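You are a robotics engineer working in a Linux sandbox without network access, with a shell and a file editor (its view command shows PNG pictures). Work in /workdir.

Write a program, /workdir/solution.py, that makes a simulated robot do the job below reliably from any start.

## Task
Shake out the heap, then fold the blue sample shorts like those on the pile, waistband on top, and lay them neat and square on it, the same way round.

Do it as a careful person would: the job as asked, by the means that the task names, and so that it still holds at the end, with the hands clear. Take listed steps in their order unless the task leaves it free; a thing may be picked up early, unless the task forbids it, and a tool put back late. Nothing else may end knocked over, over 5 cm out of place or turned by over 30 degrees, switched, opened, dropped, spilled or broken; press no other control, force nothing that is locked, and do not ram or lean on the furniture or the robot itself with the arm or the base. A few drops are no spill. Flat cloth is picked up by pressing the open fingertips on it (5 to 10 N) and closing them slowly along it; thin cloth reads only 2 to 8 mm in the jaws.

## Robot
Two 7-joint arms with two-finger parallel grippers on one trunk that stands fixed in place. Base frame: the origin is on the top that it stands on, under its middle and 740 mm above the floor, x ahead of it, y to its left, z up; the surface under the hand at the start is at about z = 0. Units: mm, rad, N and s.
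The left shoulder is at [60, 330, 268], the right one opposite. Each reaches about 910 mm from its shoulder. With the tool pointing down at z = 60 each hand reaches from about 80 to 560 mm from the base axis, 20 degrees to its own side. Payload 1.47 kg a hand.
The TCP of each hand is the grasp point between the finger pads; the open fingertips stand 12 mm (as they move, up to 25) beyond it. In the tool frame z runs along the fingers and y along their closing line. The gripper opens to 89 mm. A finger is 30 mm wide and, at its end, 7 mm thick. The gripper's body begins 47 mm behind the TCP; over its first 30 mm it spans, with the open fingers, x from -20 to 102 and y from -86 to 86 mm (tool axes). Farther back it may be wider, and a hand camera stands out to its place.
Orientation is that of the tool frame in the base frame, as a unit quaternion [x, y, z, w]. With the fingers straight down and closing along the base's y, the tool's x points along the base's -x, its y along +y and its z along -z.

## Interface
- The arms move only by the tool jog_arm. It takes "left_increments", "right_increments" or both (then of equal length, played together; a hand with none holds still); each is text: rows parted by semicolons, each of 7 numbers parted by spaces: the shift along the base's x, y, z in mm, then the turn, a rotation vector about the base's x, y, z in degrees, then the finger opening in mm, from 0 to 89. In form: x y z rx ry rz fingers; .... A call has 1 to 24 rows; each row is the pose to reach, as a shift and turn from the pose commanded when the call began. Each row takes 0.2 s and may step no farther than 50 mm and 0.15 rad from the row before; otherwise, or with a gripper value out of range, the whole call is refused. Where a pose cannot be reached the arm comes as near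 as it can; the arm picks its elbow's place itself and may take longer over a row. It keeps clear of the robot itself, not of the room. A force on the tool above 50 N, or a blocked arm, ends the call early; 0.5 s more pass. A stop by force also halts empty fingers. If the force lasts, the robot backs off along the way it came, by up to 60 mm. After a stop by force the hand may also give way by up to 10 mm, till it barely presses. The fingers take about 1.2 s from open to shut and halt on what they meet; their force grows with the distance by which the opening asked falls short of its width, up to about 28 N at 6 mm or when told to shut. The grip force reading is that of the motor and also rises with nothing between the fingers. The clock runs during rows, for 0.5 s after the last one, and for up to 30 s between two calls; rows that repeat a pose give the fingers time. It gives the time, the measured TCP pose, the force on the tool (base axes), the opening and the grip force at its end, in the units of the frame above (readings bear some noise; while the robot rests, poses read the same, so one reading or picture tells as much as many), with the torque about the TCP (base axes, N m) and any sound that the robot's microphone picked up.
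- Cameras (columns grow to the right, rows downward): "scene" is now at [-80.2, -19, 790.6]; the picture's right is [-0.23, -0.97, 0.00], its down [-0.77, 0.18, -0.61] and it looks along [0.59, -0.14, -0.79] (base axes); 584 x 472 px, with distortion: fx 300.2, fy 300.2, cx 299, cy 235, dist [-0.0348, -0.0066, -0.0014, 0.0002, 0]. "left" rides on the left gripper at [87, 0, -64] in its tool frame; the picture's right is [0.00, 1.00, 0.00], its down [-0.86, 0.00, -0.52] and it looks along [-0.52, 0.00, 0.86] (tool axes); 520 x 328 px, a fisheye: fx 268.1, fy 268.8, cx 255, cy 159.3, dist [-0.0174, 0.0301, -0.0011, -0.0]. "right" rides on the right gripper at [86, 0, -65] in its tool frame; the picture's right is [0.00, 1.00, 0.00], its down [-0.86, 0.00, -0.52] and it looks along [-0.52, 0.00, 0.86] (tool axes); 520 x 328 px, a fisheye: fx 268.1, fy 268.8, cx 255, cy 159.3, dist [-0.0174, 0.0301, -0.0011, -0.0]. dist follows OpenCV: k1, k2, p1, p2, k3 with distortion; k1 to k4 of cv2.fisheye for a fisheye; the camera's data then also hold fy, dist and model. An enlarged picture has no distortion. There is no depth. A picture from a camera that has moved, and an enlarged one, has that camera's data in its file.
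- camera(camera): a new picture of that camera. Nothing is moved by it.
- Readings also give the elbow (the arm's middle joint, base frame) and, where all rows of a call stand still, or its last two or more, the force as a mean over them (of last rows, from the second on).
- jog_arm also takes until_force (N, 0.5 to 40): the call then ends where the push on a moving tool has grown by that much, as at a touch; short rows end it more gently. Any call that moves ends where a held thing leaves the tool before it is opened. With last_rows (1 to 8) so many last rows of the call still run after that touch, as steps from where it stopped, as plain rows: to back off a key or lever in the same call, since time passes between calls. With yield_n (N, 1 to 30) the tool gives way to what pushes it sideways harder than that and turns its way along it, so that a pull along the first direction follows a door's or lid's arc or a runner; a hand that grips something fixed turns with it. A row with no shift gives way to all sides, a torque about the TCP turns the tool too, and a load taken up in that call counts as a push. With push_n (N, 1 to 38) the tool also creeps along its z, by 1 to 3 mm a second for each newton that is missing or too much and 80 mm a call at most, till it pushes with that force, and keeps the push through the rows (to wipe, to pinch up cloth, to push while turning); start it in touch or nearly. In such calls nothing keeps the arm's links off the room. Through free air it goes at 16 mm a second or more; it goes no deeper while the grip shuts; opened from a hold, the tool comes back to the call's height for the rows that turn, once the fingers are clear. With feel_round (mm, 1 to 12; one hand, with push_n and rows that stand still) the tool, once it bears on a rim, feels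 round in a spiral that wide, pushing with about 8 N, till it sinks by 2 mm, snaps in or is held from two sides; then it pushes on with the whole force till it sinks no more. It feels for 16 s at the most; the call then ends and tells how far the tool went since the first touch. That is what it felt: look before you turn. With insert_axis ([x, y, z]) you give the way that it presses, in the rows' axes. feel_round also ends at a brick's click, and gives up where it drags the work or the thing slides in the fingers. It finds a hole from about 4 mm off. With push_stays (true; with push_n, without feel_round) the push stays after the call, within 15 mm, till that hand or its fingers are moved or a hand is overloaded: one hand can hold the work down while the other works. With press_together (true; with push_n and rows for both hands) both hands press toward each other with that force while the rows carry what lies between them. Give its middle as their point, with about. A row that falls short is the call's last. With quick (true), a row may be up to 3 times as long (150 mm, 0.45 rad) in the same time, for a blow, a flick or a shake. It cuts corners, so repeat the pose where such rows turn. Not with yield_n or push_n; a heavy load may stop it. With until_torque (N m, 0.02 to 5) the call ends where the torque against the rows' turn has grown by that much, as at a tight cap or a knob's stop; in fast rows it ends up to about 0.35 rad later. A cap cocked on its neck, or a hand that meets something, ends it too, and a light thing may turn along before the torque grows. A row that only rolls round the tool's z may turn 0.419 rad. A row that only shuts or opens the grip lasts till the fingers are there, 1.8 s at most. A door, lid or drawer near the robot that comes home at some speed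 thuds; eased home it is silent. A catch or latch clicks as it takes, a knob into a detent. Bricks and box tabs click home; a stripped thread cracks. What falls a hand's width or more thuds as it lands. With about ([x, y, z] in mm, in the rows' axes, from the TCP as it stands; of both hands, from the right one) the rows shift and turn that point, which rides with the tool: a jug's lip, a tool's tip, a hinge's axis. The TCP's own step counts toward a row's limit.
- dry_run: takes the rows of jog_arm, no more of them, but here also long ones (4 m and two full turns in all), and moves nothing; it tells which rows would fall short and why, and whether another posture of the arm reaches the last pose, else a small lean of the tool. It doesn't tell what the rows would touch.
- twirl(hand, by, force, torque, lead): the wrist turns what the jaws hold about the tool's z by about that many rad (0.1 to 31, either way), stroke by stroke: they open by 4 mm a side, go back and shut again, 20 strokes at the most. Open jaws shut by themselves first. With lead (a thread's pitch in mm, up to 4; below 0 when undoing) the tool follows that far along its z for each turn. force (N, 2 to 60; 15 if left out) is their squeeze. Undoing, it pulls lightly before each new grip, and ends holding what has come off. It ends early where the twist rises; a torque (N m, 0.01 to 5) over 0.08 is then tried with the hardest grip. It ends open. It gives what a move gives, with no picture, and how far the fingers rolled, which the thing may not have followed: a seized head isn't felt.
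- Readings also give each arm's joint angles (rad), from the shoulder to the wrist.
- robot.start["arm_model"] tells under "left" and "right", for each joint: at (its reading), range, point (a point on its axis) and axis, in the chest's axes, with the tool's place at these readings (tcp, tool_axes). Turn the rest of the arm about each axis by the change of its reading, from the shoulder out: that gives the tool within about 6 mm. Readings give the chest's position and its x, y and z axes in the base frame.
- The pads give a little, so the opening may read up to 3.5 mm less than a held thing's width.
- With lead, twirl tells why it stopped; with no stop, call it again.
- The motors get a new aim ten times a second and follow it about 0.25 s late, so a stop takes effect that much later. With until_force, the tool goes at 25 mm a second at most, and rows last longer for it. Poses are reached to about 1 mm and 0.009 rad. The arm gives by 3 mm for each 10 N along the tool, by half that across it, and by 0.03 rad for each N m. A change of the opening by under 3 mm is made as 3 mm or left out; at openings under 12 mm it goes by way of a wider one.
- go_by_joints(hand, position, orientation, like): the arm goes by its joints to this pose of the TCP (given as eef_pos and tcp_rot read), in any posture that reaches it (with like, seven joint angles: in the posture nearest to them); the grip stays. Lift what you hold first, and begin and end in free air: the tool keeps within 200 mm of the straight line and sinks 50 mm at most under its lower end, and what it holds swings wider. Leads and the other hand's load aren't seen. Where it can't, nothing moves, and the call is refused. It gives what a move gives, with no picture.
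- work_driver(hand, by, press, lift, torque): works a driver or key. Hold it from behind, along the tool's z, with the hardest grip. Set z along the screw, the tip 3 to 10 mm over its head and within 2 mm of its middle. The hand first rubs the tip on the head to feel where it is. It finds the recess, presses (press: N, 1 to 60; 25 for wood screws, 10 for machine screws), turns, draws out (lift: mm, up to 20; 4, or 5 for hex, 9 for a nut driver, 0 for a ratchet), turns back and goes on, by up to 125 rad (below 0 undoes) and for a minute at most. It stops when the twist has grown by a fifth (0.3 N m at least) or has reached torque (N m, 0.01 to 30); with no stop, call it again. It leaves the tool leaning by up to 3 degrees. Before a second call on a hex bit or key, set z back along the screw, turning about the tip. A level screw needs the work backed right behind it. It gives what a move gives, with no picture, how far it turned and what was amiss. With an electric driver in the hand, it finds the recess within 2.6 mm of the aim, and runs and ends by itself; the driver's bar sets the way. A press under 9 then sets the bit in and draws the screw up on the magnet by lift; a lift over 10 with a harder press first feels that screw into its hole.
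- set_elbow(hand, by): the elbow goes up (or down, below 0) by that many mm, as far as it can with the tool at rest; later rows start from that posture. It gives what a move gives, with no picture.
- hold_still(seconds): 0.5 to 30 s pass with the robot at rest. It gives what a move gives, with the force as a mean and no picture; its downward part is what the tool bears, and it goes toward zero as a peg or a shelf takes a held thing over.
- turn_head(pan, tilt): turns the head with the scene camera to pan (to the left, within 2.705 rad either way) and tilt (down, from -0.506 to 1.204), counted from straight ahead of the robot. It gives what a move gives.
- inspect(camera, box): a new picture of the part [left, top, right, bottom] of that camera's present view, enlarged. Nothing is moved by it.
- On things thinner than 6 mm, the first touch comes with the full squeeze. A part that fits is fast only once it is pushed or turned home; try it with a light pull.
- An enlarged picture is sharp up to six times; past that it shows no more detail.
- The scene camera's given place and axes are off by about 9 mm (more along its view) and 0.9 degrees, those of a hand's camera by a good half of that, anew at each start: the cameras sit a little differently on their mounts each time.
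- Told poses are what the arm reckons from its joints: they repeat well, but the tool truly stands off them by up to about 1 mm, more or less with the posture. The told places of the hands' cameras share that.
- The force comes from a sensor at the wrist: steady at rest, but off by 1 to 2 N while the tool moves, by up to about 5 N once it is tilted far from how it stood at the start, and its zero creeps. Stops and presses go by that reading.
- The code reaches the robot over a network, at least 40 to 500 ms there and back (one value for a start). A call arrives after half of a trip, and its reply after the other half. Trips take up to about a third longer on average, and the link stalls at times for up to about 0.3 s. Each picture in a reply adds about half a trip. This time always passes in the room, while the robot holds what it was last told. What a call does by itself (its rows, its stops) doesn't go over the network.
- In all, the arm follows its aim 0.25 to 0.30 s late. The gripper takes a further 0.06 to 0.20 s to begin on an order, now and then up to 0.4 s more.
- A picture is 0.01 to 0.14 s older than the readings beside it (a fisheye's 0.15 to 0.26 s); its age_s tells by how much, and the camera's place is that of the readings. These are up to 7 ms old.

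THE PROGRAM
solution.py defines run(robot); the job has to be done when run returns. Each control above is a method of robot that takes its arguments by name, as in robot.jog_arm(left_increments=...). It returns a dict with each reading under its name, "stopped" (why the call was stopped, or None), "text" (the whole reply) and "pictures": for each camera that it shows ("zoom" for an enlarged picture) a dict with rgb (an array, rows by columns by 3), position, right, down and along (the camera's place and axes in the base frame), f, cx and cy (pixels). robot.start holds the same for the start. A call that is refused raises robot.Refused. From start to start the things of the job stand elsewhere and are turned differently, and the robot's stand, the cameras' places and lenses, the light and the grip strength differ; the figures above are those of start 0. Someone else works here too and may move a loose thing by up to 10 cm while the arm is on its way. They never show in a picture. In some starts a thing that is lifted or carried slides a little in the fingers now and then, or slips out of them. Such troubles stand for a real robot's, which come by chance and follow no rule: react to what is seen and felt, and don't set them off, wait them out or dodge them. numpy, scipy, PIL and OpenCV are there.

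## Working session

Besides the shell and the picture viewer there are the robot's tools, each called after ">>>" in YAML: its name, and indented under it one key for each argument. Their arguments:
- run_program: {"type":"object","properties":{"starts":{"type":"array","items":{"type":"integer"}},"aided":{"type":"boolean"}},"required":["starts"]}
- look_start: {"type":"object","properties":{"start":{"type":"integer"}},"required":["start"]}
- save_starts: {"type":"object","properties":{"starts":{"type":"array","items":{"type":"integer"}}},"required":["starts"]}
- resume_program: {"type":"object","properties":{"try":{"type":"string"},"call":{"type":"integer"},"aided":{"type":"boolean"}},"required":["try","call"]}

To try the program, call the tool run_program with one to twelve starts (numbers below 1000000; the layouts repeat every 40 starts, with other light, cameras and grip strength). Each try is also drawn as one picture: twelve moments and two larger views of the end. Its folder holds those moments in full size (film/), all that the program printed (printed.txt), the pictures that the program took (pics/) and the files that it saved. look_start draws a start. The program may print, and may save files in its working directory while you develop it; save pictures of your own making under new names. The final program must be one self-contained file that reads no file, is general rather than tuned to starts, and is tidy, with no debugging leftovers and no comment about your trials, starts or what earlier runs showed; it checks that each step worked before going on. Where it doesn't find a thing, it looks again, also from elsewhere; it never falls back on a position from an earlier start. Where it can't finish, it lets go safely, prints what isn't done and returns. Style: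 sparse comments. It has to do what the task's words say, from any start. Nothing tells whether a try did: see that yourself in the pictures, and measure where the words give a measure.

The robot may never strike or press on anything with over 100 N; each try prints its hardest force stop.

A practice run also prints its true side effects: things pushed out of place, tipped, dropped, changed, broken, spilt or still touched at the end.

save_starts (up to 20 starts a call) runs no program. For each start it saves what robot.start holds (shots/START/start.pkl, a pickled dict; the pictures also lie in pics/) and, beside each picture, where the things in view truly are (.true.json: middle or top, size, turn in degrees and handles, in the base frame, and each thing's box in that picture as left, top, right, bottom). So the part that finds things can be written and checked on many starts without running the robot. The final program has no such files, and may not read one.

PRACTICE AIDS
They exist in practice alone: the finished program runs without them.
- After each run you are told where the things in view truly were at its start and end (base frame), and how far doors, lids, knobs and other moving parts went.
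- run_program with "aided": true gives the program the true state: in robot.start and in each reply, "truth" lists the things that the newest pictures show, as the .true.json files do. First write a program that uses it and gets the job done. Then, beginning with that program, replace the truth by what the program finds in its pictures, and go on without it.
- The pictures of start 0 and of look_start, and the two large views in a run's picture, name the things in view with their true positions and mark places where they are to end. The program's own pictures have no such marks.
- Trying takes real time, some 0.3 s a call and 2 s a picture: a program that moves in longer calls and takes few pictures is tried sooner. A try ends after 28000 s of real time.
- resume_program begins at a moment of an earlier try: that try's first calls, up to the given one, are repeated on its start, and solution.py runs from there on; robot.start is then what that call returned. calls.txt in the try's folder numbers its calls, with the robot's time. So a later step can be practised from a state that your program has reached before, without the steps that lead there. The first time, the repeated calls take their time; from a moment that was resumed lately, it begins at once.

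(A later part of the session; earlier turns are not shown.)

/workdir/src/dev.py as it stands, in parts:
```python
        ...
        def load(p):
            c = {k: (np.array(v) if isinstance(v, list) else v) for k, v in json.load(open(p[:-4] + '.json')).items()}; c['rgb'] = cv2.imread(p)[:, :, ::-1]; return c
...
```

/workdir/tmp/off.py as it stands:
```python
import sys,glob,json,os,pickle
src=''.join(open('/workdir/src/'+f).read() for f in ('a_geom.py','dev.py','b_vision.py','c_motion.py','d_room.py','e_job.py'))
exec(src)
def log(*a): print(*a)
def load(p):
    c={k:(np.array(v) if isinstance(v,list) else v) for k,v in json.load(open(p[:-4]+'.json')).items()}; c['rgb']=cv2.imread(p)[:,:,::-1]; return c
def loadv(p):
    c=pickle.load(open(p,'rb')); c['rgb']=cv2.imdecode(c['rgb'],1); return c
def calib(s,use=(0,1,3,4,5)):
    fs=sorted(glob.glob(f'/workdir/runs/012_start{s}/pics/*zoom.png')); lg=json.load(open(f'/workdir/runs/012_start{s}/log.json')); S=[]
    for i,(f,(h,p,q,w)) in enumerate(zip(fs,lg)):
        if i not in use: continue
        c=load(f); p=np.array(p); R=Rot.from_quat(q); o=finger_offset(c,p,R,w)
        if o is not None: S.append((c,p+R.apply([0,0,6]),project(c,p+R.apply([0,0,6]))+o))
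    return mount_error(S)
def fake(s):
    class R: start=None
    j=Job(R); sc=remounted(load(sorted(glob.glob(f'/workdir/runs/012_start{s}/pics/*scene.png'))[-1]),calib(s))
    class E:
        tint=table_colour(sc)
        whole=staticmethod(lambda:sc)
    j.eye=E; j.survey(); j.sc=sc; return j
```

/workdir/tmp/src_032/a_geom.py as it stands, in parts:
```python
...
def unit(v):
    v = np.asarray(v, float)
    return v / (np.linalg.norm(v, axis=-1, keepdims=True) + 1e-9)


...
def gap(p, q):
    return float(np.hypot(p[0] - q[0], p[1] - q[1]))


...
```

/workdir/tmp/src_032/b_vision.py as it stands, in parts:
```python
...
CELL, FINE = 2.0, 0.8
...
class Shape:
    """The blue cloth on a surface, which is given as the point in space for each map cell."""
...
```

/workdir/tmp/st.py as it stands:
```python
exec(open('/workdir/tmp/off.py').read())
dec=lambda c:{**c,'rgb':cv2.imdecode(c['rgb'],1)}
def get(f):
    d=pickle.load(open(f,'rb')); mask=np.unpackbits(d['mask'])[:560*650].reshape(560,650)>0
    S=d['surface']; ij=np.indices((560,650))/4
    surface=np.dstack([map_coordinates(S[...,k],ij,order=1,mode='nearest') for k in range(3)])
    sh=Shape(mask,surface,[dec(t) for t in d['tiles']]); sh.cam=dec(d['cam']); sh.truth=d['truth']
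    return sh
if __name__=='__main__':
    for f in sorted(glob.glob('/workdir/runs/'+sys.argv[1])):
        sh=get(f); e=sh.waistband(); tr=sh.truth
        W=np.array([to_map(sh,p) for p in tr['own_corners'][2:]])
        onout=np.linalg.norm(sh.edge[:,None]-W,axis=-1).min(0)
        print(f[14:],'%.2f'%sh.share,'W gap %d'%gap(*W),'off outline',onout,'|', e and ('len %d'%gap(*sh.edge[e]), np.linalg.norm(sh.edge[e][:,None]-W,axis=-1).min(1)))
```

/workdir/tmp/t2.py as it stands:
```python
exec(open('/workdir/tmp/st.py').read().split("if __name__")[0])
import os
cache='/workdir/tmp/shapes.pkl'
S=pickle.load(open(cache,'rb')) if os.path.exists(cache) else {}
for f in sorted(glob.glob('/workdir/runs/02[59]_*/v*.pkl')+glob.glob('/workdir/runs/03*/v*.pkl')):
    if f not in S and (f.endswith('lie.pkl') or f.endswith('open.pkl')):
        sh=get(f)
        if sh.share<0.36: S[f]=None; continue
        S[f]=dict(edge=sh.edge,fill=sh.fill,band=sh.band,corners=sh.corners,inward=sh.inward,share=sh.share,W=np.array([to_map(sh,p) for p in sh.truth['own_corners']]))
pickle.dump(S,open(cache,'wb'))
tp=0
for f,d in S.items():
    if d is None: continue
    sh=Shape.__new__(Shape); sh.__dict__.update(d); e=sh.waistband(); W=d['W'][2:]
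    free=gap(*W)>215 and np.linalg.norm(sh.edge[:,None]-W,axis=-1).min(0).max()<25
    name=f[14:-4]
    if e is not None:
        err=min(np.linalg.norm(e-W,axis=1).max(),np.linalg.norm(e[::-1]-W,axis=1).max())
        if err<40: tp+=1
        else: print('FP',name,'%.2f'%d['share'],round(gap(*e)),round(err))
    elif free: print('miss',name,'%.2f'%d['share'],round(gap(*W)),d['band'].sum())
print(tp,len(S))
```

```bash
cd /workdir; python3 tmp/t2.py 2>&1 | tail -60
```

```text
FP 029_start4/v07_lie 0.87 226 45
miss 029_start4/v13_lie 0.82 218 28
miss 029_start5/v05_open 0.94 295 28
miss 029_start5/v06_open 0.94 293 29
FP 029_start8/v12_lie 0.70 319 224
FP 030_start1/v07_lie 0.55 259 130
miss 030_start1/v11_open 0.99 292 0
miss 030_start11/v03_lie 0.49 258 33
FP 030_start22/v09_lie 0.38 249 64
FP 030_start27/v07_lie 0.72 238 44
miss 030_start3/v09_lie 0.61 295 0
miss 030_start32/v05_lie 0.39 236 2
miss 030_start35/v07_lie 0.59 253 28
FP 030_start35/v09_lie 0.67 246 62
FP 030_start35/v10_lie 0.64 241 61
miss 030_start4/v05_lie 0.45 218 39
FP 030_start8/v03_lie 0.41 276 125
FP 030_start8/v04_lie 0.41 270 127
FP 030_start8/v05_lie 0.41 272 128
FP 030_start8/v06_lie 0.41 274 127
FP 032_start0/v07_lie 0.75 244 46
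miss 032_start0/v09_open 0.90 247 0
miss 032_start0/v10_open 0.91 253 0
FP 032_start14/v09_lie 0.59 254 122
miss 032_start2/v03_lie 0.42 275 31
miss 032_start2/v07_open 0.76 280 46
miss 032_start2/v08_lie 0.76 280 45
FP 032_start22/v05_lie 0.48 279 127
miss 032_start22/v09_open 0.92 294 37
miss 032_start22/v10_open 0.94 294 31
FP 032_start29/v13_lie 0.49 272 45
miss 032_start3/v07_lie 0.71 281 95
miss 032_start33/v05_lie 0.45 238 84
FP 032_start35/v05_lie 0.41 273 64
miss 032_start35/v11_open 0.87 292 31
miss 032_start35/v12_open 0.88 296 25
miss 032_start35/v13_open 0.86 296 19
FP 032_start36/v03_lie 0.42 259 175
miss 032_start36/v09_lie 0.40 217 115
FP 032_start36/v11_lie 0.45 222 49
miss 032_start5/v07_open 0.87 285 99
miss 032_start5/v08_lie 0.85 284 110
FP 032_start9/v09_lie 0.65 219 107
FP 033_start0/v04_lie 0.39 282 67
FP 033_start0/v06_lie 0.53 223 121
FP 033_start0/v12_lie 0.45 249 130
FP 033_start2/v07_lie 0.41 233 141
miss 033_start2/v09_lie 0.56 218 47
FP 033_start2/v11_lie 0.56 299 49
FP 033_start22/v09_lie 0.47 223 81
miss 033_start3/v09_open 0.95 260 38
FP 033_start33/v03_lie 0.43 244 176
FP 033_start33/v05_lie 0.52 238 130
miss 033_start33/v07_lie 0.66 261 59
miss 033_start35/v11_lie 0.47 251 28
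FP 033_start36/v03_lie 0.41 216 187
FP 033_start36/v09_lie 0.40 230 235
FP 033_start36/v10_lie 0.36 327 270
miss 033_start5/v12_lie 0.72 269 35
69 368
```

```bash
cd /workdir; cat > tmp/t4.py <<'E'
exec(open('/workdir/tmp/st.py').read().split("if __name__")[0])
import re
S=pickle.load(open('/workdir/tmp/shapes.pkl','rb'))
rows=[]
for f,d in S.items():
    if d is None or 'open' in f: continue
    sh=Shape.__new__(Shape); sh.__dict__.update(d); W=d['W'][2:]
    count,best=len(sh.edge),(0,None)
    for first,last in permutations(sh.corners,2):
        st=(first+np.arange((last-first)%count))%count
        length,banded=gap(sh.edge[first],sh.edge[last]),sh.band[st].mean()
        if 215<length<335 and len(st)*CELL<1.25*length and banded>0.3:
            score=len(st)*(banded-0.2)+200*(0.86-sh.fill[first]-sh.fill[last])
            if score>best[0]: best=(score,first,last,length,banded,len(st)*CELL/length,st)
    if best[1] is None: continue
    sc,a,b,length,banded,ratio,st=best
    e=sh.edge[[a,b]]; err=min(np.linalg.norm(e-W,axis=1).max(),np.linalg.norm(e[::-1]-W,axis=1).max())
    n=len(st); thirds=[sh.band[p].mean() for p in np.array_split(st,3)]
    along=unit(e[1]-e[0]); dn=along@[[0,1],[-1,0]]
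    dev=(sh.edge[st]-e[0])@dn; depth=((sh.edge-e[0])@dn).max()
    rows.append((err,f[14:-8],d['share'],length,banded,ratio,sh.fill[a],sh.fill[b],thirds,dev.min(),dev.max(),depth))
for r in sorted(rows): print('%3d %-18s sh %.2f len %d band %.2f ratio %.2f fill %.2f %.2f'%r[:8],' '.join('%.1f'%t for t in r[8]),'dev %d %d depth %d'%r[9:])
E
python3 tmp/t4.py
```

```text
  2 032_start2/v10     sh 0.84 len 293 band 0.68 ratio 0.99 fill 0.27 0.27 0.4 1.0 0.6 dev -2 7 depth 374
  4 029_start27/v09    sh 0.93 len 258 band 1.00 ratio 0.84 fill 0.33 0.36 1.0 1.0 1.0 dev -9 3 depth 375
  4 029_start22/v05    sh 0.69 len 283 band 0.88 ratio 0.96 fill 0.31 0.33 0.7 1.0 1.0 dev -6 5 depth 352
  4 029_start29/v11    sh 0.44 len 282 band 0.79 ratio 0.99 fill 0.28 0.19 0.8 1.0 0.6 dev -9 9 depth 275
  4 033_start29/v10    sh 0.47 len 254 band 0.35 ratio 0.98 fill 0.25 0.37 0.6 0.1 0.3 dev -42 0 depth 245
  6 030_start32/v09    sh 0.62 len 287 band 0.79 ratio 0.90 fill 0.34 0.24 1.0 1.0 0.4 dev -4 16 depth 345
  6 032_start5/v05     sh 0.58 len 286 band 0.63 ratio 1.01 fill 0.35 0.38 0.3 1.0 0.6 dev -69 0 depth 251
  7 030_start1/v09     sh 0.71 len 303 band 0.94 ratio 0.97 fill 0.29 0.34 0.8 1.0 1.0 dev -10 3 depth 371
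  7 033_start9/v09     sh 0.56 len 238 band 0.95 ratio 1.05 fill 0.26 0.30 0.9 1.0 1.0 dev -8 19 depth 375
  8 033_start14/v07    sh 0.60 len 291 band 0.88 ratio 0.88 fill 0.28 0.35 0.6 1.0 1.0 dev -8 1 depth 253
  8 029_start5/v03     sh 0.58 len 301 band 0.83 ratio 0.89 fill 0.31 0.34 0.8 1.0 0.7 dev -27 0 depth 241
  8 032_start35/v09    sh 0.60 len 288 band 0.80 ratio 0.90 fill 0.38 0.31 1.0 1.0 0.4 dev -22 0 depth 352
  8 025_start1/v08     sh 0.85 len 264 band 0.81 ratio 0.90 fill 0.21 0.28 0.5 1.0 1.0 dev -2 10 depth 387
  8 030_start8/v13     sh 0.65 len 305 band 1.00 ratio 0.98 fill 0.30 0.35 1.0 1.0 1.0 dev -8 6 depth 282
 10 025_start0/v03     sh 0.56 len 290 band 0.98 ratio 0.86 fill 0.22 0.35 0.9 1.0 1.0 dev -4 10 depth 269
 10 025_start8/v11     sh 0.57 len 250 band 0.74 ratio 0.95 fill 0.27 0.21 0.4 1.0 0.8 dev -1 26 depth 390
 10 029_start27/v11    sh 0.77 len 246 band 0.65 ratio 1.00 fill 0.29 0.29 0.8 0.4 0.7 dev 0 15 depth 374
 10 032_start2/v13     sh 0.73 len 288 band 0.51 ratio 1.00 fill 0.28 0.29 0.0 0.8 0.8 dev 0 9 depth 373
 10 025_start1/v06     sh 0.77 len 254 band 1.00 ratio 0.89 fill 0.31 0.30 1.0 1.0 1.0 dev -5 17 depth 376
 10 029_start14/v14    sh 0.58 len 298 band 1.00 ratio 0.99 fill 0.33 0.31 1.0 1.0 1.0 dev -10 0 depth 278
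 10 033_start12/v07    sh 0.70 len 292 band 0.98 ratio 0.83 fill 0.25 0.34 1.0 1.0 1.0 dev -1 9 depth 352
 11 032_start36/v13    sh 0.75 len 260 band 1.00 ratio 0.93 fill 0.27 0.29 1.0 1.0 1.0 dev 0 23 depth 365
 11 033_start5/v07     sh 0.68 len 286 band 0.46 ratio 0.87 fill 0.25 0.32 0.7 0.3 0.3 dev -3 9 depth 362
 12 032_start2/v05     sh 0.50 len 286 band 0.43 ratio 0.86 fill 0.32 0.28 0.6 0.0 0.7 dev -21 0 depth 261
 14 025_start8/v03     sh 0.56 len 252 band 0.40 ratio 1.00 fill 0.26 0.36 1.0 0.1 0.1 dev -30 11 depth 340
 14 029_start14/v08    sh 0.62 len 303 band 0.51 ratio 1.19 fill 0.32 0.37 1.0 0.2 0.3 dev -97 0 depth 329
 14 032_start5/v10     sh 0.73 len 293 band 0.81 ratio 0.98 fill 0.29 0.30 0.7 1.0 0.7 dev -3 14 depth 338
 14 032_start9/v05     sh 0.53 len 270 band 0.79 ratio 0.86 fill 0.29 0.25 1.0 0.8 0.6 dev -4 7 depth 295
 15 025_start8/v09     sh 0.83 len 234 band 0.92 ratio 0.93 fill 0.36 0.20 1.0 1.0 0.8 dev -5 28 depth 395
 15 032_start9/v07     sh 0.71 len 310 band 0.74 ratio 0.84 fill 0.29 0.31 0.8 1.0 0.4 dev -10 3 depth 389
 15 033_start3/v07     sh 0.66 len 268 band 0.96 ratio 1.00 fill 0.38 0.37 0.9 1.0 1.0 dev -12 3 depth 289
 16 029_start29/v03    sh 0.58 len 266 band 0.96 ratio 0.95 fill 0.26 0.33 0.9 1.0 1.0 dev -6 14 depth 267
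 16 030_start11/v07    sh 0.74 len 265 band 0.98 ratio 0.99 fill 0.32 0.32 1.0 1.0 0.9 dev -16 13 depth 344
 16 032_start22/v07    sh 0.66 len 288 band 0.50 ratio 0.99 fill 0.30 0.34 0.9 0.5 0.0 dev -5 3 depth 352
 18 032_start29/v03    sh 0.48 len 247 band 1.00 ratio 0.86 fill 0.32 0.31 1.0 1.0 1.0 dev -5 13 depth 274
 20 025_start8/v07     sh 0.83 len 223 band 0.80 ratio 1.00 fill 0.35 0.20 0.9 1.0 0.5 dev -5 29 depth 398
 24 032_start33/v13    sh 0.44 len 276 band 0.92 ratio 0.94 fill 0.31 0.35 1.0 1.0 0.8 dev -5 6 depth 301
 25 025_start8/v05     sh 0.69 len 222 band 1.00 ratio 1.01 fill 0.33 0.30 1.0 1.0 1.0 dev -4 36 depth 310
 36 032_start33/v11    sh 0.45 len 243 band 0.35 ratio 0.93 fill 0.34 0.31 0.6 0.0 0.5 dev -16 10 depth 295
 44 030_start27/v07    sh 0.72 len 237 band 1.00 ratio 0.98 fill 0.36 0.28 1.0 1.0 1.0 dev 0 20 depth 348
 44 029_start4/v07     sh 0.87 len 226 band 0.77 ratio 0.98 fill 0.28 0.40 1.0 1.0 0.3 dev -20 5 depth 378
 45 032_start29/v13    sh 0.49 len 271 band 0.47 ratio 1.07 fill 0.32 0.38 0.5 0.6 0.4 dev -44 0 depth 277
 46 032_start0/v07     sh 0.75 len 244 band 0.79 ratio 0.99 fill 0.40 0.35 0.4 1.0 1.0 dev -13 10 depth 398
 48 033_start2/v11     sh 0.56 len 299 band 0.32 ratio 0.88 fill 0.35 0.32 0.0 0.0 1.0 dev -26 0 depth 264
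 49 032_start36/v11    sh 0.45 len 222 band 0.41 ratio 1.11 fill 0.25 0.29 0.0 0.2 1.0 dev -56 4 depth 326
 60 030_start35/v10    sh 0.64 len 241 band 0.60 ratio 1.03 fill 0.35 0.31 0.0 0.9 1.0 dev -17 14 depth 316
 60 029_start11/v05    sh 0.85 len 224 band 0.51 ratio 0.92 fill 0.33 0.15 0.5 1.0 0.1 dev -4 22 depth 405
 61 030_start35/v09    sh 0.67 len 245 band 0.66 ratio 0.99 fill 0.36 0.29 0.2 1.0 0.7 dev -19 31 depth 349
 64 030_start22/v09    sh 0.38 len 249 band 0.47 ratio 1.03 fill 0.30 0.25 0.6 0.0 0.8 dev -56 0 depth 328
 64 032_start35/v05    sh 0.41 len 272 band 0.77 ratio 1.01 fill 0.27 0.39 0.9 1.0 0.4 dev -31 0 depth 210
 65 029_start32/v05    sh 0.47 len 334 band 0.81 ratio 1.05 fill 0.31 0.32 1.0 1.0 0.4 dev -50 2 depth 215
 66 033_start0/v04     sh 0.39 len 282 band 0.50 ratio 1.01 fill 0.29 0.36 0.0 0.7 0.8 dev -3 21 depth 221
 70 029_start3/v11     sh 0.70 len 231 band 0.66 ratio 0.99 fill 0.31 0.36 0.9 1.0 0.1 dev -8 9 depth 346
 74 029_start11/v03    sh 0.67 len 232 band 0.95 ratio 0.87 fill 0.39 0.28 0.9 1.0 1.0 dev -2 7 depth 362
 80 033_start22/v09    sh 0.47 len 222 band 0.68 ratio 1.08 fill 0.39 0.28 0.6 1.0 0.5 dev -41 0 depth 296
106 029_start35/v12    sh 0.54 len 297 band 0.37 ratio 1.12 fill 0.41 0.40 0.0 0.5 0.6 dev -58 1 depth 293
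106 032_start9/v09     sh 0.65 len 219 band 0.44 ratio 1.06 fill 0.30 0.38 0.5 0.8 0.0 dev -35 4 depth 351
121 033_start0/v06     sh 0.53 len 223 band 0.42 ratio 1.02 fill 0.37 0.31 0.0 0.3 1.0 dev 0 56 depth 248
122 032_start14/v09    sh 0.59 len 254 band 0.43 ratio 1.13 fill 0.42 0.36 0.0 0.9 0.4 dev -64 6 depth 280
125 030_start8/v03     sh 0.41 len 275 band 0.68 ratio 1.09 fill 0.40 0.11 0.7 1.0 0.3 dev -60 19 depth 227
126 030_start8/v04     sh 0.41 len 270 band 0.68 ratio 1.11 fill 0.39 0.15 0.7 1.0 0.3 dev -60 20 depth 228
126 030_start8/v06     sh 0.41 len 273 band 0.67 ratio 1.10 fill 0.40 0.14 0.7 1.0 0.3 dev -59 20 depth 227
127 032_start22/v05    sh 0.48 len 278 band 0.34 ratio 1.09 fill 0.39 0.37 0.2 0.8 0.0 dev -72 0 depth 244
127 030_start8/v05     sh 0.41 len 272 band 0.68 ratio 1.10 fill 0.38 0.15 0.7 1.0 0.3 dev -59 21 depth 228
129 033_start0/v12     sh 0.45 len 249 band 0.31 ratio 0.88 fill 0.30 0.29 0.9 0.0 0.0 dev -8 8 depth 347
129 030_start1/v07     sh 0.55 len 259 band 0.35 ratio 0.94 fill 0.30 0.33 1.0 0.0 0.0 dev -2 15 depth 238
130 033_start33/v05    sh 0.52 len 237 band 0.32 ratio 1.10 fill 0.33 0.33 1.0 0.0 0.0 dev -56 25 depth 247
141 033_start2/v07     sh 0.41 len 232 band 0.31 ratio 1.22 fill 0.29 0.31 0.0 0.1 0.8 dev -86 0 depth 347
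143 029_start35/v10    sh 0.42 len 301 band 0.48 ratio 1.06 fill 0.43 0.24 0.8 0.6 0.0 dev -50 4 depth 212
175 032_start36/v03    sh 0.42 len 259 band 0.47 ratio 0.99 fill 0.32 0.35 0.0 0.4 1.0 dev 0 53 depth 222
176 033_start33/v03    sh 0.43 len 243 band 0.38 ratio 1.05 fill 0.33 0.34 0.0 0.6 0.5 dev -39 0 depth 264
187 033_start36/v03    sh 0.41 len 216 band 0.37 ratio 1.03 fill 0.34 0.31 0.7 0.4 0.0 dev -44 0 depth 211
224 029_start8/v12     sh 0.70 len 318 band 0.34 ratio 1.11 fill 0.40 0.40 0.0 0.3 0.7 dev -89 12 depth 374
235 033_start36/v09    sh 0.40 len 230 band 0.36 ratio 1.17 fill 0.37 0.41 0.9 0.2 0.0 dev -66 5 depth 162
270 033_start36/v10    sh 0.36 len 326 band 0.36 ratio 1.09 fill 0.33 0.42 0.4 0.3 0.4 dev -70 0 depth 177
```

```bash
cd /workdir; cat tmp/mo.py; python3 tmp/mo.py 4 400 runs/030_start3/v09_lie.jpg runs/032_start3/v07_lie.jpg runs/033_start33/v07_lie.jpg runs/033_start5/v12_lie.jpg runs/030_start35/v07_lie.jpg runs/032_start2/v08_lie.jpg runs/032_start5/v08_lie.jpg runs/033_start2/v09_lie.jpg runs/030_start11/v03_lie.jpg runs/033_start35/v11_lie.jpg runs/030_start35/v09_lie.jpg runs/029_start3/v11_lie.jpg
```

```text
import sys, cv2, numpy as np
# usage: mo.py cols height files...
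c=int(sys.argv[1]); H=int(sys.argv[2]); ims=[]
for f in sys.argv[3:]:
    im=cv2.imread(f); im=cv2.resize(im,(int(im.shape[1]*H/im.shape[0]),H),interpolation=cv2.INTER_CUBIC if H>im.shape[0] else cv2.INTER_AREA)
    cv2.putText(im,f.split('/')[-1][:-4],(3,16),0,0.55,(0,255,255),1); ims.append(im)
rows=[np.hstack(ims[i:i+c]) for i in range(0,len(ims),c)]
W=max(r.shape[1] for r in rows)
cv2.imwrite('/workdir/tmp/a.jpg',np.vstack([np.pad(r,((0,0),(0,W-r.shape[1]),(0,0))) for r in rows]),[1,90])
```

View /workdir/tmp/a.jpg

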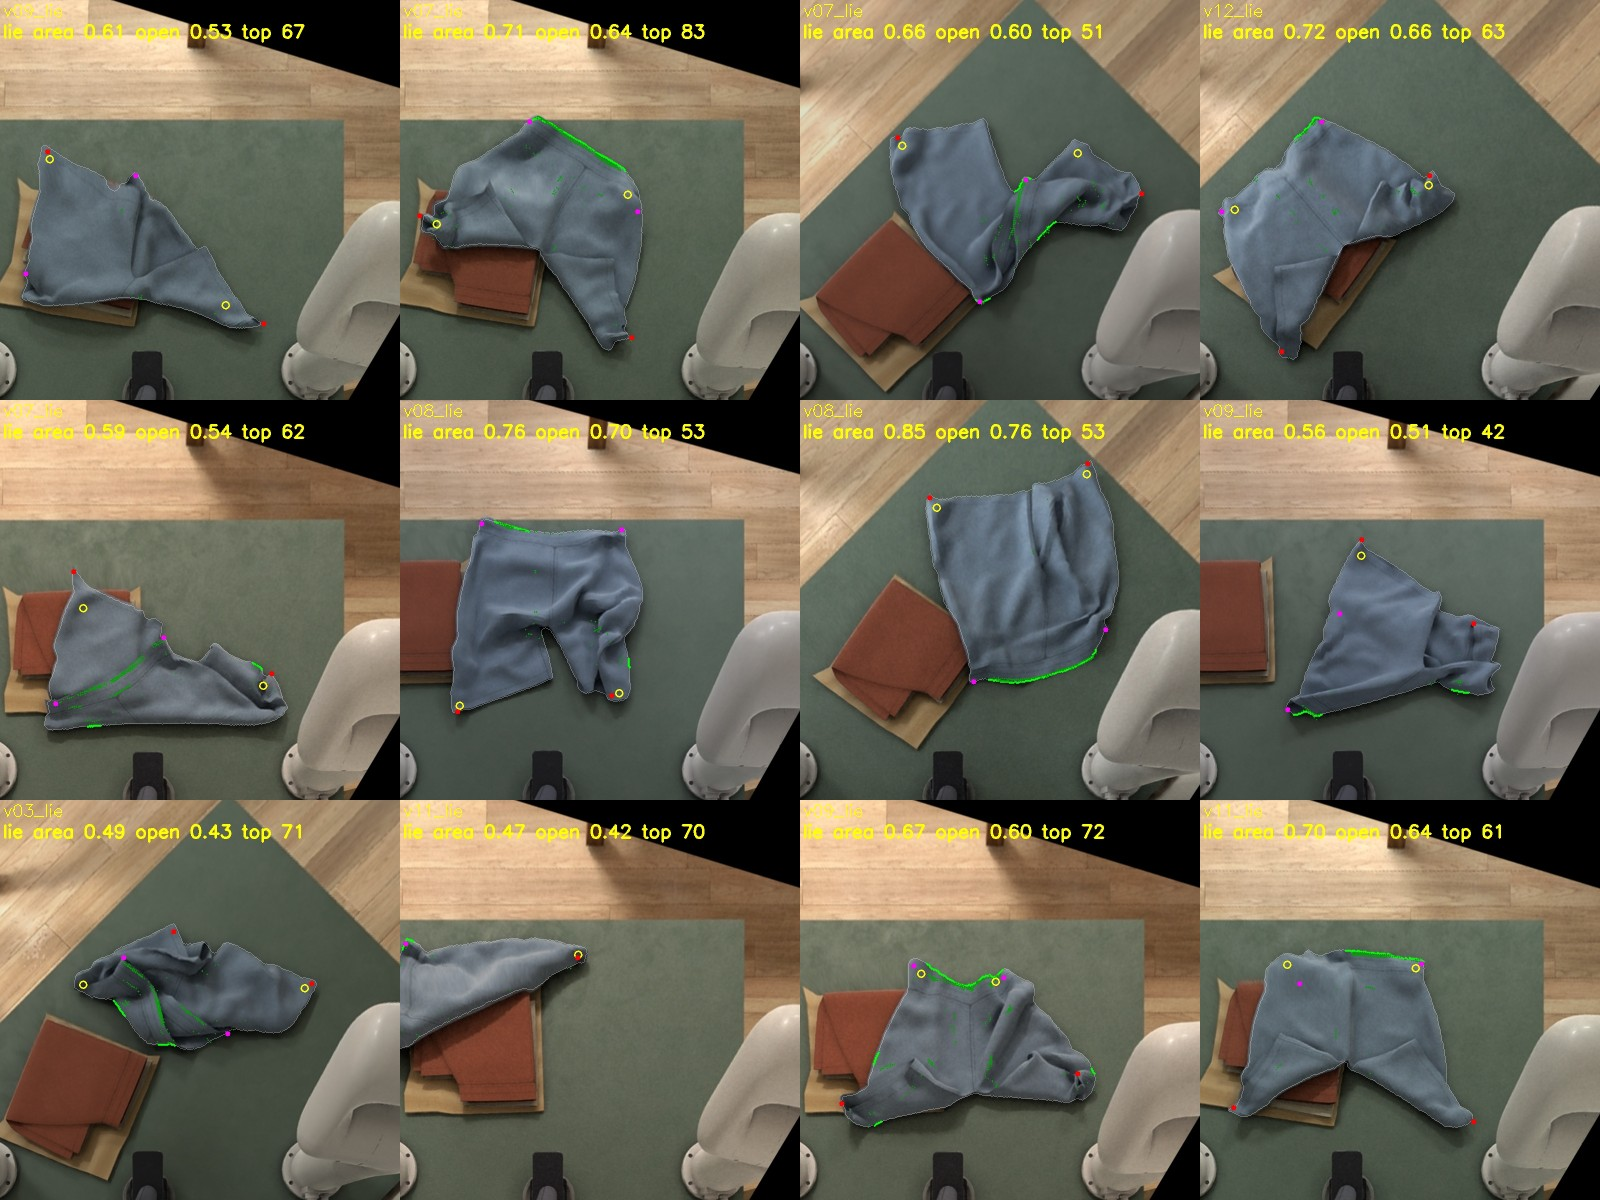

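```bash
cd /workdir; cat > tmp/t5.py <<'E'
exec(open('/workdir/tmp/st.py').read().split("if __name__")[0])
S=pickle.load(open('/workdir/tmp/shapes.pkl','rb'))
res={'H':[],'W':[]}
for f,d in S.items():
    if d is None or 'open' in f or d['share']>0.58: continue
    e=d['edge']; D=np.linalg.norm(e[:,None]-e[::4],axis=-1); i,j=np.unravel_index(np.argmax(D),D.shape)
    if D.max()<440: continue
    for tip in (e[i],e[4*j]):
        dist=np.linalg.norm(d['W']-tip,axis=1); k=np.argmin(dist)
        if dist[k]<45: res['HHWW'[k]].append(int(d['band'][np.linalg.norm(e-tip,axis=1)<110].sum()))
for k,v in res.items(): print(k,len(v),np.mean(np.array(v)>5),sorted(v))
E
python3 tmp/t5.py; grep -h -E "^(HANG|length|take)" runs/03[023]_*/log.txt | tr '\n' ';' | grep -oE "take one [0-9.]+ [a-z]+;HANG [-HW]+ [-0-9 ]+;length [0-9]+" | sed -E 's/take one [0-9.]+ [a-z]+;HANG //' | sort | awk '{printf "%s | ", $0}'
```

```text
H 101 0.2079207920792079 [0, 0, 0, 0, 0, 0, 0, 0, 0, 0, 0, 0, 0, 0, 0, 0, 0, 0, 0, 0, 0, 0, 0, 0, 0, 0, 0, 0, 0, 0, 0, 0, 0, 0, 0, 0, 0, 0, 0, 0, 0, 0, 0, 0, 0, 0, 0, 0, 0, 0, 0, 0, 0, 0, 0, 0, 0, 0, 0, 0, 0, 0, 0, 0, 0, 0, 0, 0, 0, 0, 0, 0, 0, 0, 0, 0, 0, 0, 0, 0, 6, 6, 9, 10, 10, 13, 13, 13, 18, 19, 19, 20, 21, 22, 23, 24, 25, 42, 45, 47, 78]
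W 37 0.7027027027027027 [0, 0, 0, 0, 0, 0, 0, 0, 0, 0, 2, 12, 14, 17, 24, 25, 27, 28, 29, 34, 35, 35, 37, 38, 40, 40, 41, 43, 47, 50, 52, 52, 53, 56, 59, 59, 73]
-- 105 545 486 248;length 505 | -- 169 468 364 151;length 415 | -- 179 435 423 384;length 394 | -- 199 426 427 359;length 392 | -- 208 304 276 220;length 286 | -- 211 307 286 231;length 233 | -- 212 314 286 218;length 283 | -- 222 303 283 234;length 278 | -- 228 389 328 208;length 348 | -- 229 255 238 236;length 240 | -- 236 313 285 233;length 281 | -- 249 256 260 250;length 201 | -- 250 266 248 250;length 249 | -- 253 258 257 248;length 239 | -- 258 253 227 239;length 214 | -- 262 267 254 267;length 208 | -- 265 266 251 253;length 241 | -- 314 411 226 65;length 353 | -- 376 209 292 359;length 326 | -- 395 437 138 67;length 431 | -- 398 466 212 89;length 382 | -- 430 356 103 205;length 404 | -- 435 200 38 317;length 445 | -- 435 428 68 115;length 391 | -- 443 226 34 302;length 436 | -- 449 205 39 321;length 449 | -- 453 156 379 421;length 405 | -- 465 82 366 449;length 425 | -- 467 232 97 341;length 452 | -- 469 246 30 316;length 397 | -- 471 199 43 330;length 428 | -- 471 95 235 407;length 394 | -- 476 194 66 324;length 454 | -- 488 190 68 353;length 464 | -- 505 60 249 442;length 439 | -- 509 34 293 459;length 483 | -- 517 84 284 457;length 457 | -- 64 460 438 337;length 410 | -- 65 482 407 209;length 391 | -- 69 503 468 282;length 458 | -- 86 477 433 261;length 431 | -- 90 476 445 250;length 422 | -H 33 476 455 291;length 430 | -H 544 32 354 512;length 516 | -W 251 401 231 48;length 360 | -W 254 403 226 50;length 321 | -W 263 413 230 47;length 403 | -W 273 401 228 41;length 329 | -W 484 165 16 304;length 382 | H- 11 560 528 369;length 517 | H- 12 137 317 353;length 322 | H- 17 562 523 362;length 495 | H- 448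 38 349 422;length 445 | H- 454 34 336 433;length 469 | H- 519 25 362 514;length 479 | H- 524 20 315 488;length 517 | H- 575 8 371 540;length 503 | W- 350 336 73 43;length 344 | W- 356 504 266 40;length 450 | W- 364 492 225 25;length 442 | W- 365 488 215 27;length 485 | W- 365 522 285 18;length 404 | W- 366 490 216 29;length 486 | W- 367 494 235 24;length 490 | W- 369 500 232 25;length 468 | W- 370 491 233 26;length 466 | W- 375 513 242 25;length 475 | W- 420 408 36 66;length 402 | W- 427 321 35 92;length 390 | W- 450 233 32 306;length 426 | W- 469 129 36 272;length 478 | W- 474 393 36 146;length 440 | W- 488 391 16 238;length 409 | W- 501 43 24 214;length 474 | W- 515 375 11 227;length 498 | W- 541 385 0 237;length 510 | 
```

```bash
cd /workdir; for r in 029_start14 029_start29 033_start12 033_start14 033_start3 032_start0 029_start5 029_start22; do echo $r $(ls runs/$r | grep -E "open.jpg|half.jpg"); grep -E "^(hems|widths|half fit)" runs/$r/log.txt | tr '\n' ';'; echo; done; ls runs/033_start12 runs/033_start12/film | head -70 | tr '\n' ' '
```

```text
029_start14 v16_open.jpg v17_half.jpg
hems [334. 334.] [52. 52.];half fit 14.9 top 37 [[257, 220, 2], [439, 144, 12], [63, 127, 29], [-10, 142, 4]];
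029_start29 v05_open.jpg v06_open.jpg v07_half.jpg v13_open.jpg v14_open.jpg v15_half.jpg
hems [353. 364.] [  9. -32.];hems [342. 361.] [55. 39.];half fit 12.5 top 57 [[405, 128, 2], [233, 289, 3], [20, 121, 7], [77, 117, 52]];hems [379. 384.] [ 69. -21.];hems [370. 370.] [48. 48.];half fit 13.5 top 55 [[282, 264, 1], [426, 110, 5], [58, 141, 15], [-12, 133, 2]];
033_start12 v09_open.jpg v10_open.jpg v11_half.jpg
hems [380. 376.] [ 32. -19.];hems [378. 378.] [-16. -16.];widths waist 6.5 legs 4.0;half fit 13.1 top 48 [[230, 311, 10], [376, 217, 2], [31, 43, 1], [-2, 72, 27]];
033_start14 v09_open.jpg v10_open.jpg v11_half.jpg
hems [359. 389.] [ 17. -49.];hems [362. 362.] [14. 14.];widths waist 6.3 legs 4.0;half fit 5.9 top 45 [[387, 225, 2], [378, 233, 18], [12, 137, 40], [18, 133, 4]];
033_start3 v09_open.jpg v10_open.jpg v11_half.jpg
hems [384. 383.] [ 39. -24.];hems [384. 384.] [-20. -20.];widths waist 6.4 legs 5.2;half fit 7.9 top 61 [[389, 213, 13], [378, 240, 10], [24, 134, 61], [19, 122, 27]];
032_start0 v09_open.jpg v10_open.jpg v11_half.jpg
hems [362. 366.] [ 48. -18.];hems [362. 362.] [-15. -15.];widths waist 4.3 legs 3.9;half fit 7.4 top 33 [[388, 231, 24], [385, 226, 11], [17, 98, 15], [21, 147, 15]];
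029_start5 v05_open.jpg v06_open.jpg v07_half.jpg
hems [381. 382.] [ 35. -31.];hems [380. 380.] [-27. -27.];half fit 6.7 top 52 [[386, 225, 1], [376, 227, 11], [5, 144, 52], [16, 137, 6]];
029_start22 v07_open.jpg v08_open.jpg v09_open.jpg v10_open.jpg v11_half.jpg
hems [378. 372.] [ 73. -33.];hems [373. 373.] [ 65. -27.];hems [367. 375.] [ 53. -29.];hems [355. 376.] [ -4. -17.];half fit 5.0 top 66 [[372, 232, 1], [375, 228, 7], [48, 133, 66], [17, 126, 8]];
runs/033_start12: calls.txt film film.png job.pkl log.txt pics printed.txt solution.py v01_lie.jpg v01_lie.pkl v02_hang.jpg v03_lie.jpg v03_lie.pkl v04_hang.jpg v05_lie.jpg v05_lie.pkl v06_hang.jpg v07_lie.jpg v07_lie.pkl v08_hang.jpg v09_open.jpg v09_open.pkl v10_open.jpg v10_open.pkl v11_half.jpg v11_half.pkl  runs/033_start12/film: 00_0s.png 01_12s.png 02_30s.png 03_55s.png 04_71s.png 05_91s.png 06_108s.png 07_134s.png 08_156s.png 09_194s.png 10_230s.png 11_246s.png 
```

```bash
cd /workdir; cd runs; python3 ../tmp/mo.py 6 300 029_start14/v16_open.jpg 029_start14/v17_half.jpg 029_start29/v06_open.jpg 029_start29/v07_half.jpg 029_start29/v14_open.jpg 029_start29/v15_half.jpg 033_start12/v10_open.jpg 033_start12/v11_half.jpg 033_start14/v10_open.jpg 033_start14/v11_half.jpg 033_start3/v10_open.jpg 033_start3/v11_half.jpg 032_start0/v10_open.jpg 032_start0/v11_half.jpg 029_start5/v06_open.jpg 029_start5/v07_half.jpg 029_start22/v10_open.jpg 029_start22/v11_half.jpg
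```

```text
(no output)
```

View /workdir/tmp/a.jpg

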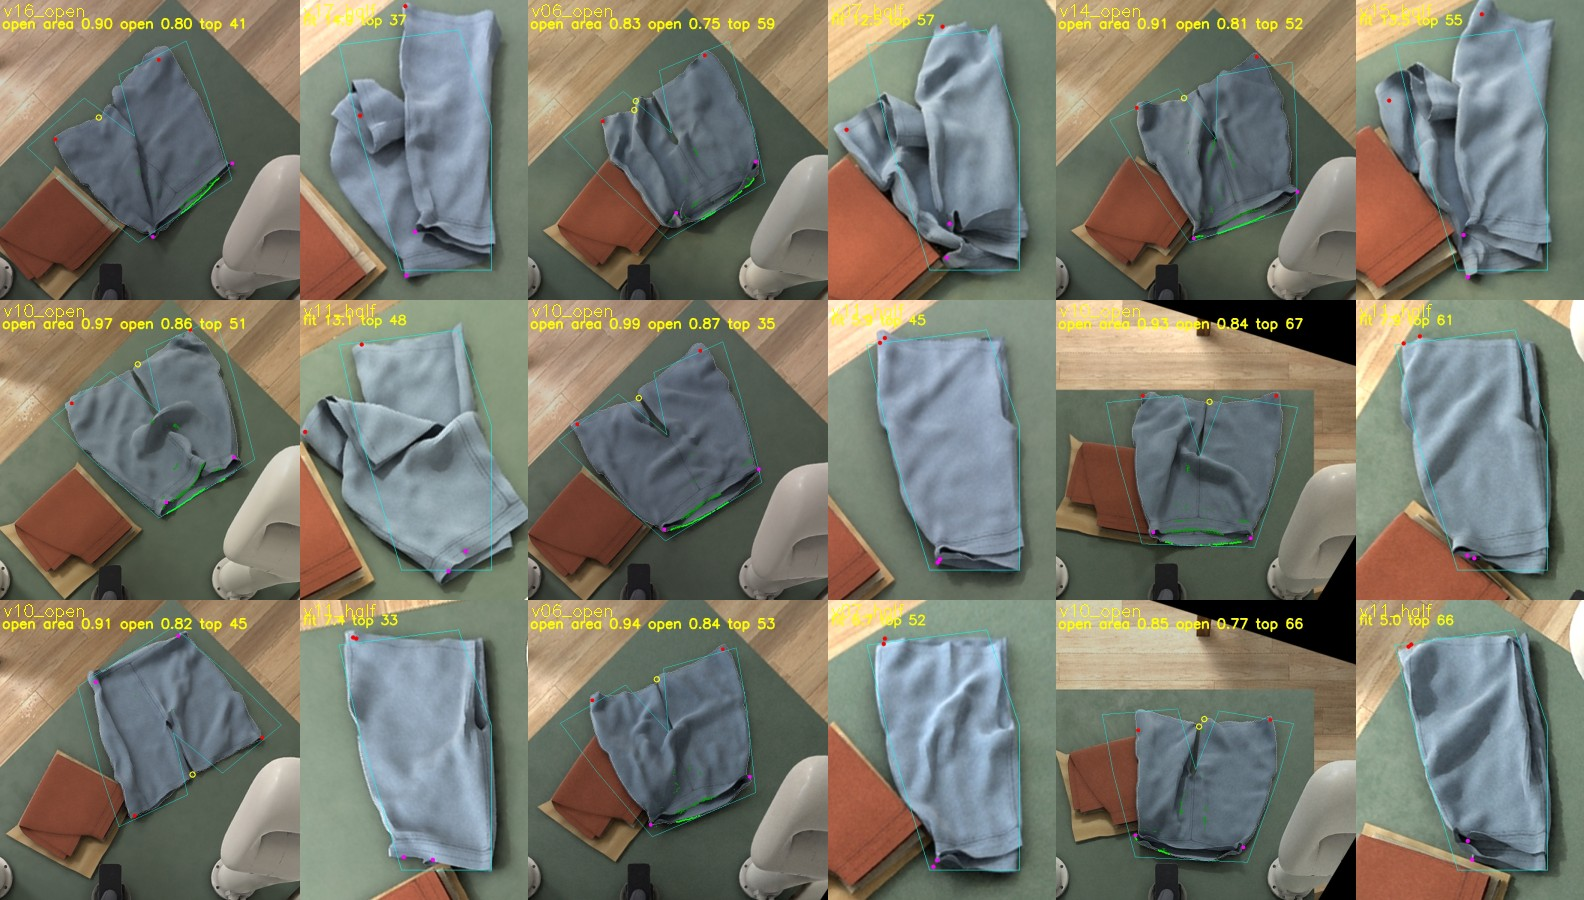

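```bash
cd /workdir/runs; ls */v*_end.jpg; python3 ../tmp/mo.py 3 500 033_start3/v*_end.jpg 029_start5/v*_end.jpg 029_start22/v*_end.jpg $(ls 026_start0/v*_end.jpg | tail -1) $(ls 027_start13/v*_end.jpg | tail -1) ; ls 033_start3; cat ../start0/pics/000_scene.true.json 2>/dev/null | head -c 1500; ls ../shots | head -3
```

```text
024_start0/v05_end.jpg
024_start0/v06_end.jpg
025_start0/v08_end.jpg
025_start0/v09_end.jpg
025_start1/v14_end.jpg
025_start1/v15_end.jpg
025_start13/v11_end.jpg
025_start13/v12_end.jpg
025_start2/v13_end.jpg
025_start2/v14_end.jpg
026_start0/v02_end.jpg
026_start0/v03_end.jpg
026_start0/v04_end.jpg
027_start13/v02_end.jpg
027_start13/v03_end.jpg
027_start13/v04_end.jpg
029_start22/v12_end.jpg
029_start5/v08_end.jpg
033_start3/v12_end.jpg
calls.txt
film
film.png
job.pkl
log.txt
pics
printed.txt
solution.py
v01_lie.jpg
v01_lie.pkl
v02_hang.jpg
v03_lie.jpg
v03_lie.pkl
v04_hang.jpg
v05_lie.jpg
v05_lie.pkl
v06_hang.jpg
v07_lie.jpg
v07_lie.pkl
v08_hang.jpg
v09_open.jpg
v09_open.pkl
v10_open.jpg
v10_open.pkl
v11_half.jpg
v11_half.pkl
v12_end.jpg
v12_end.pkl
0
1
10
```

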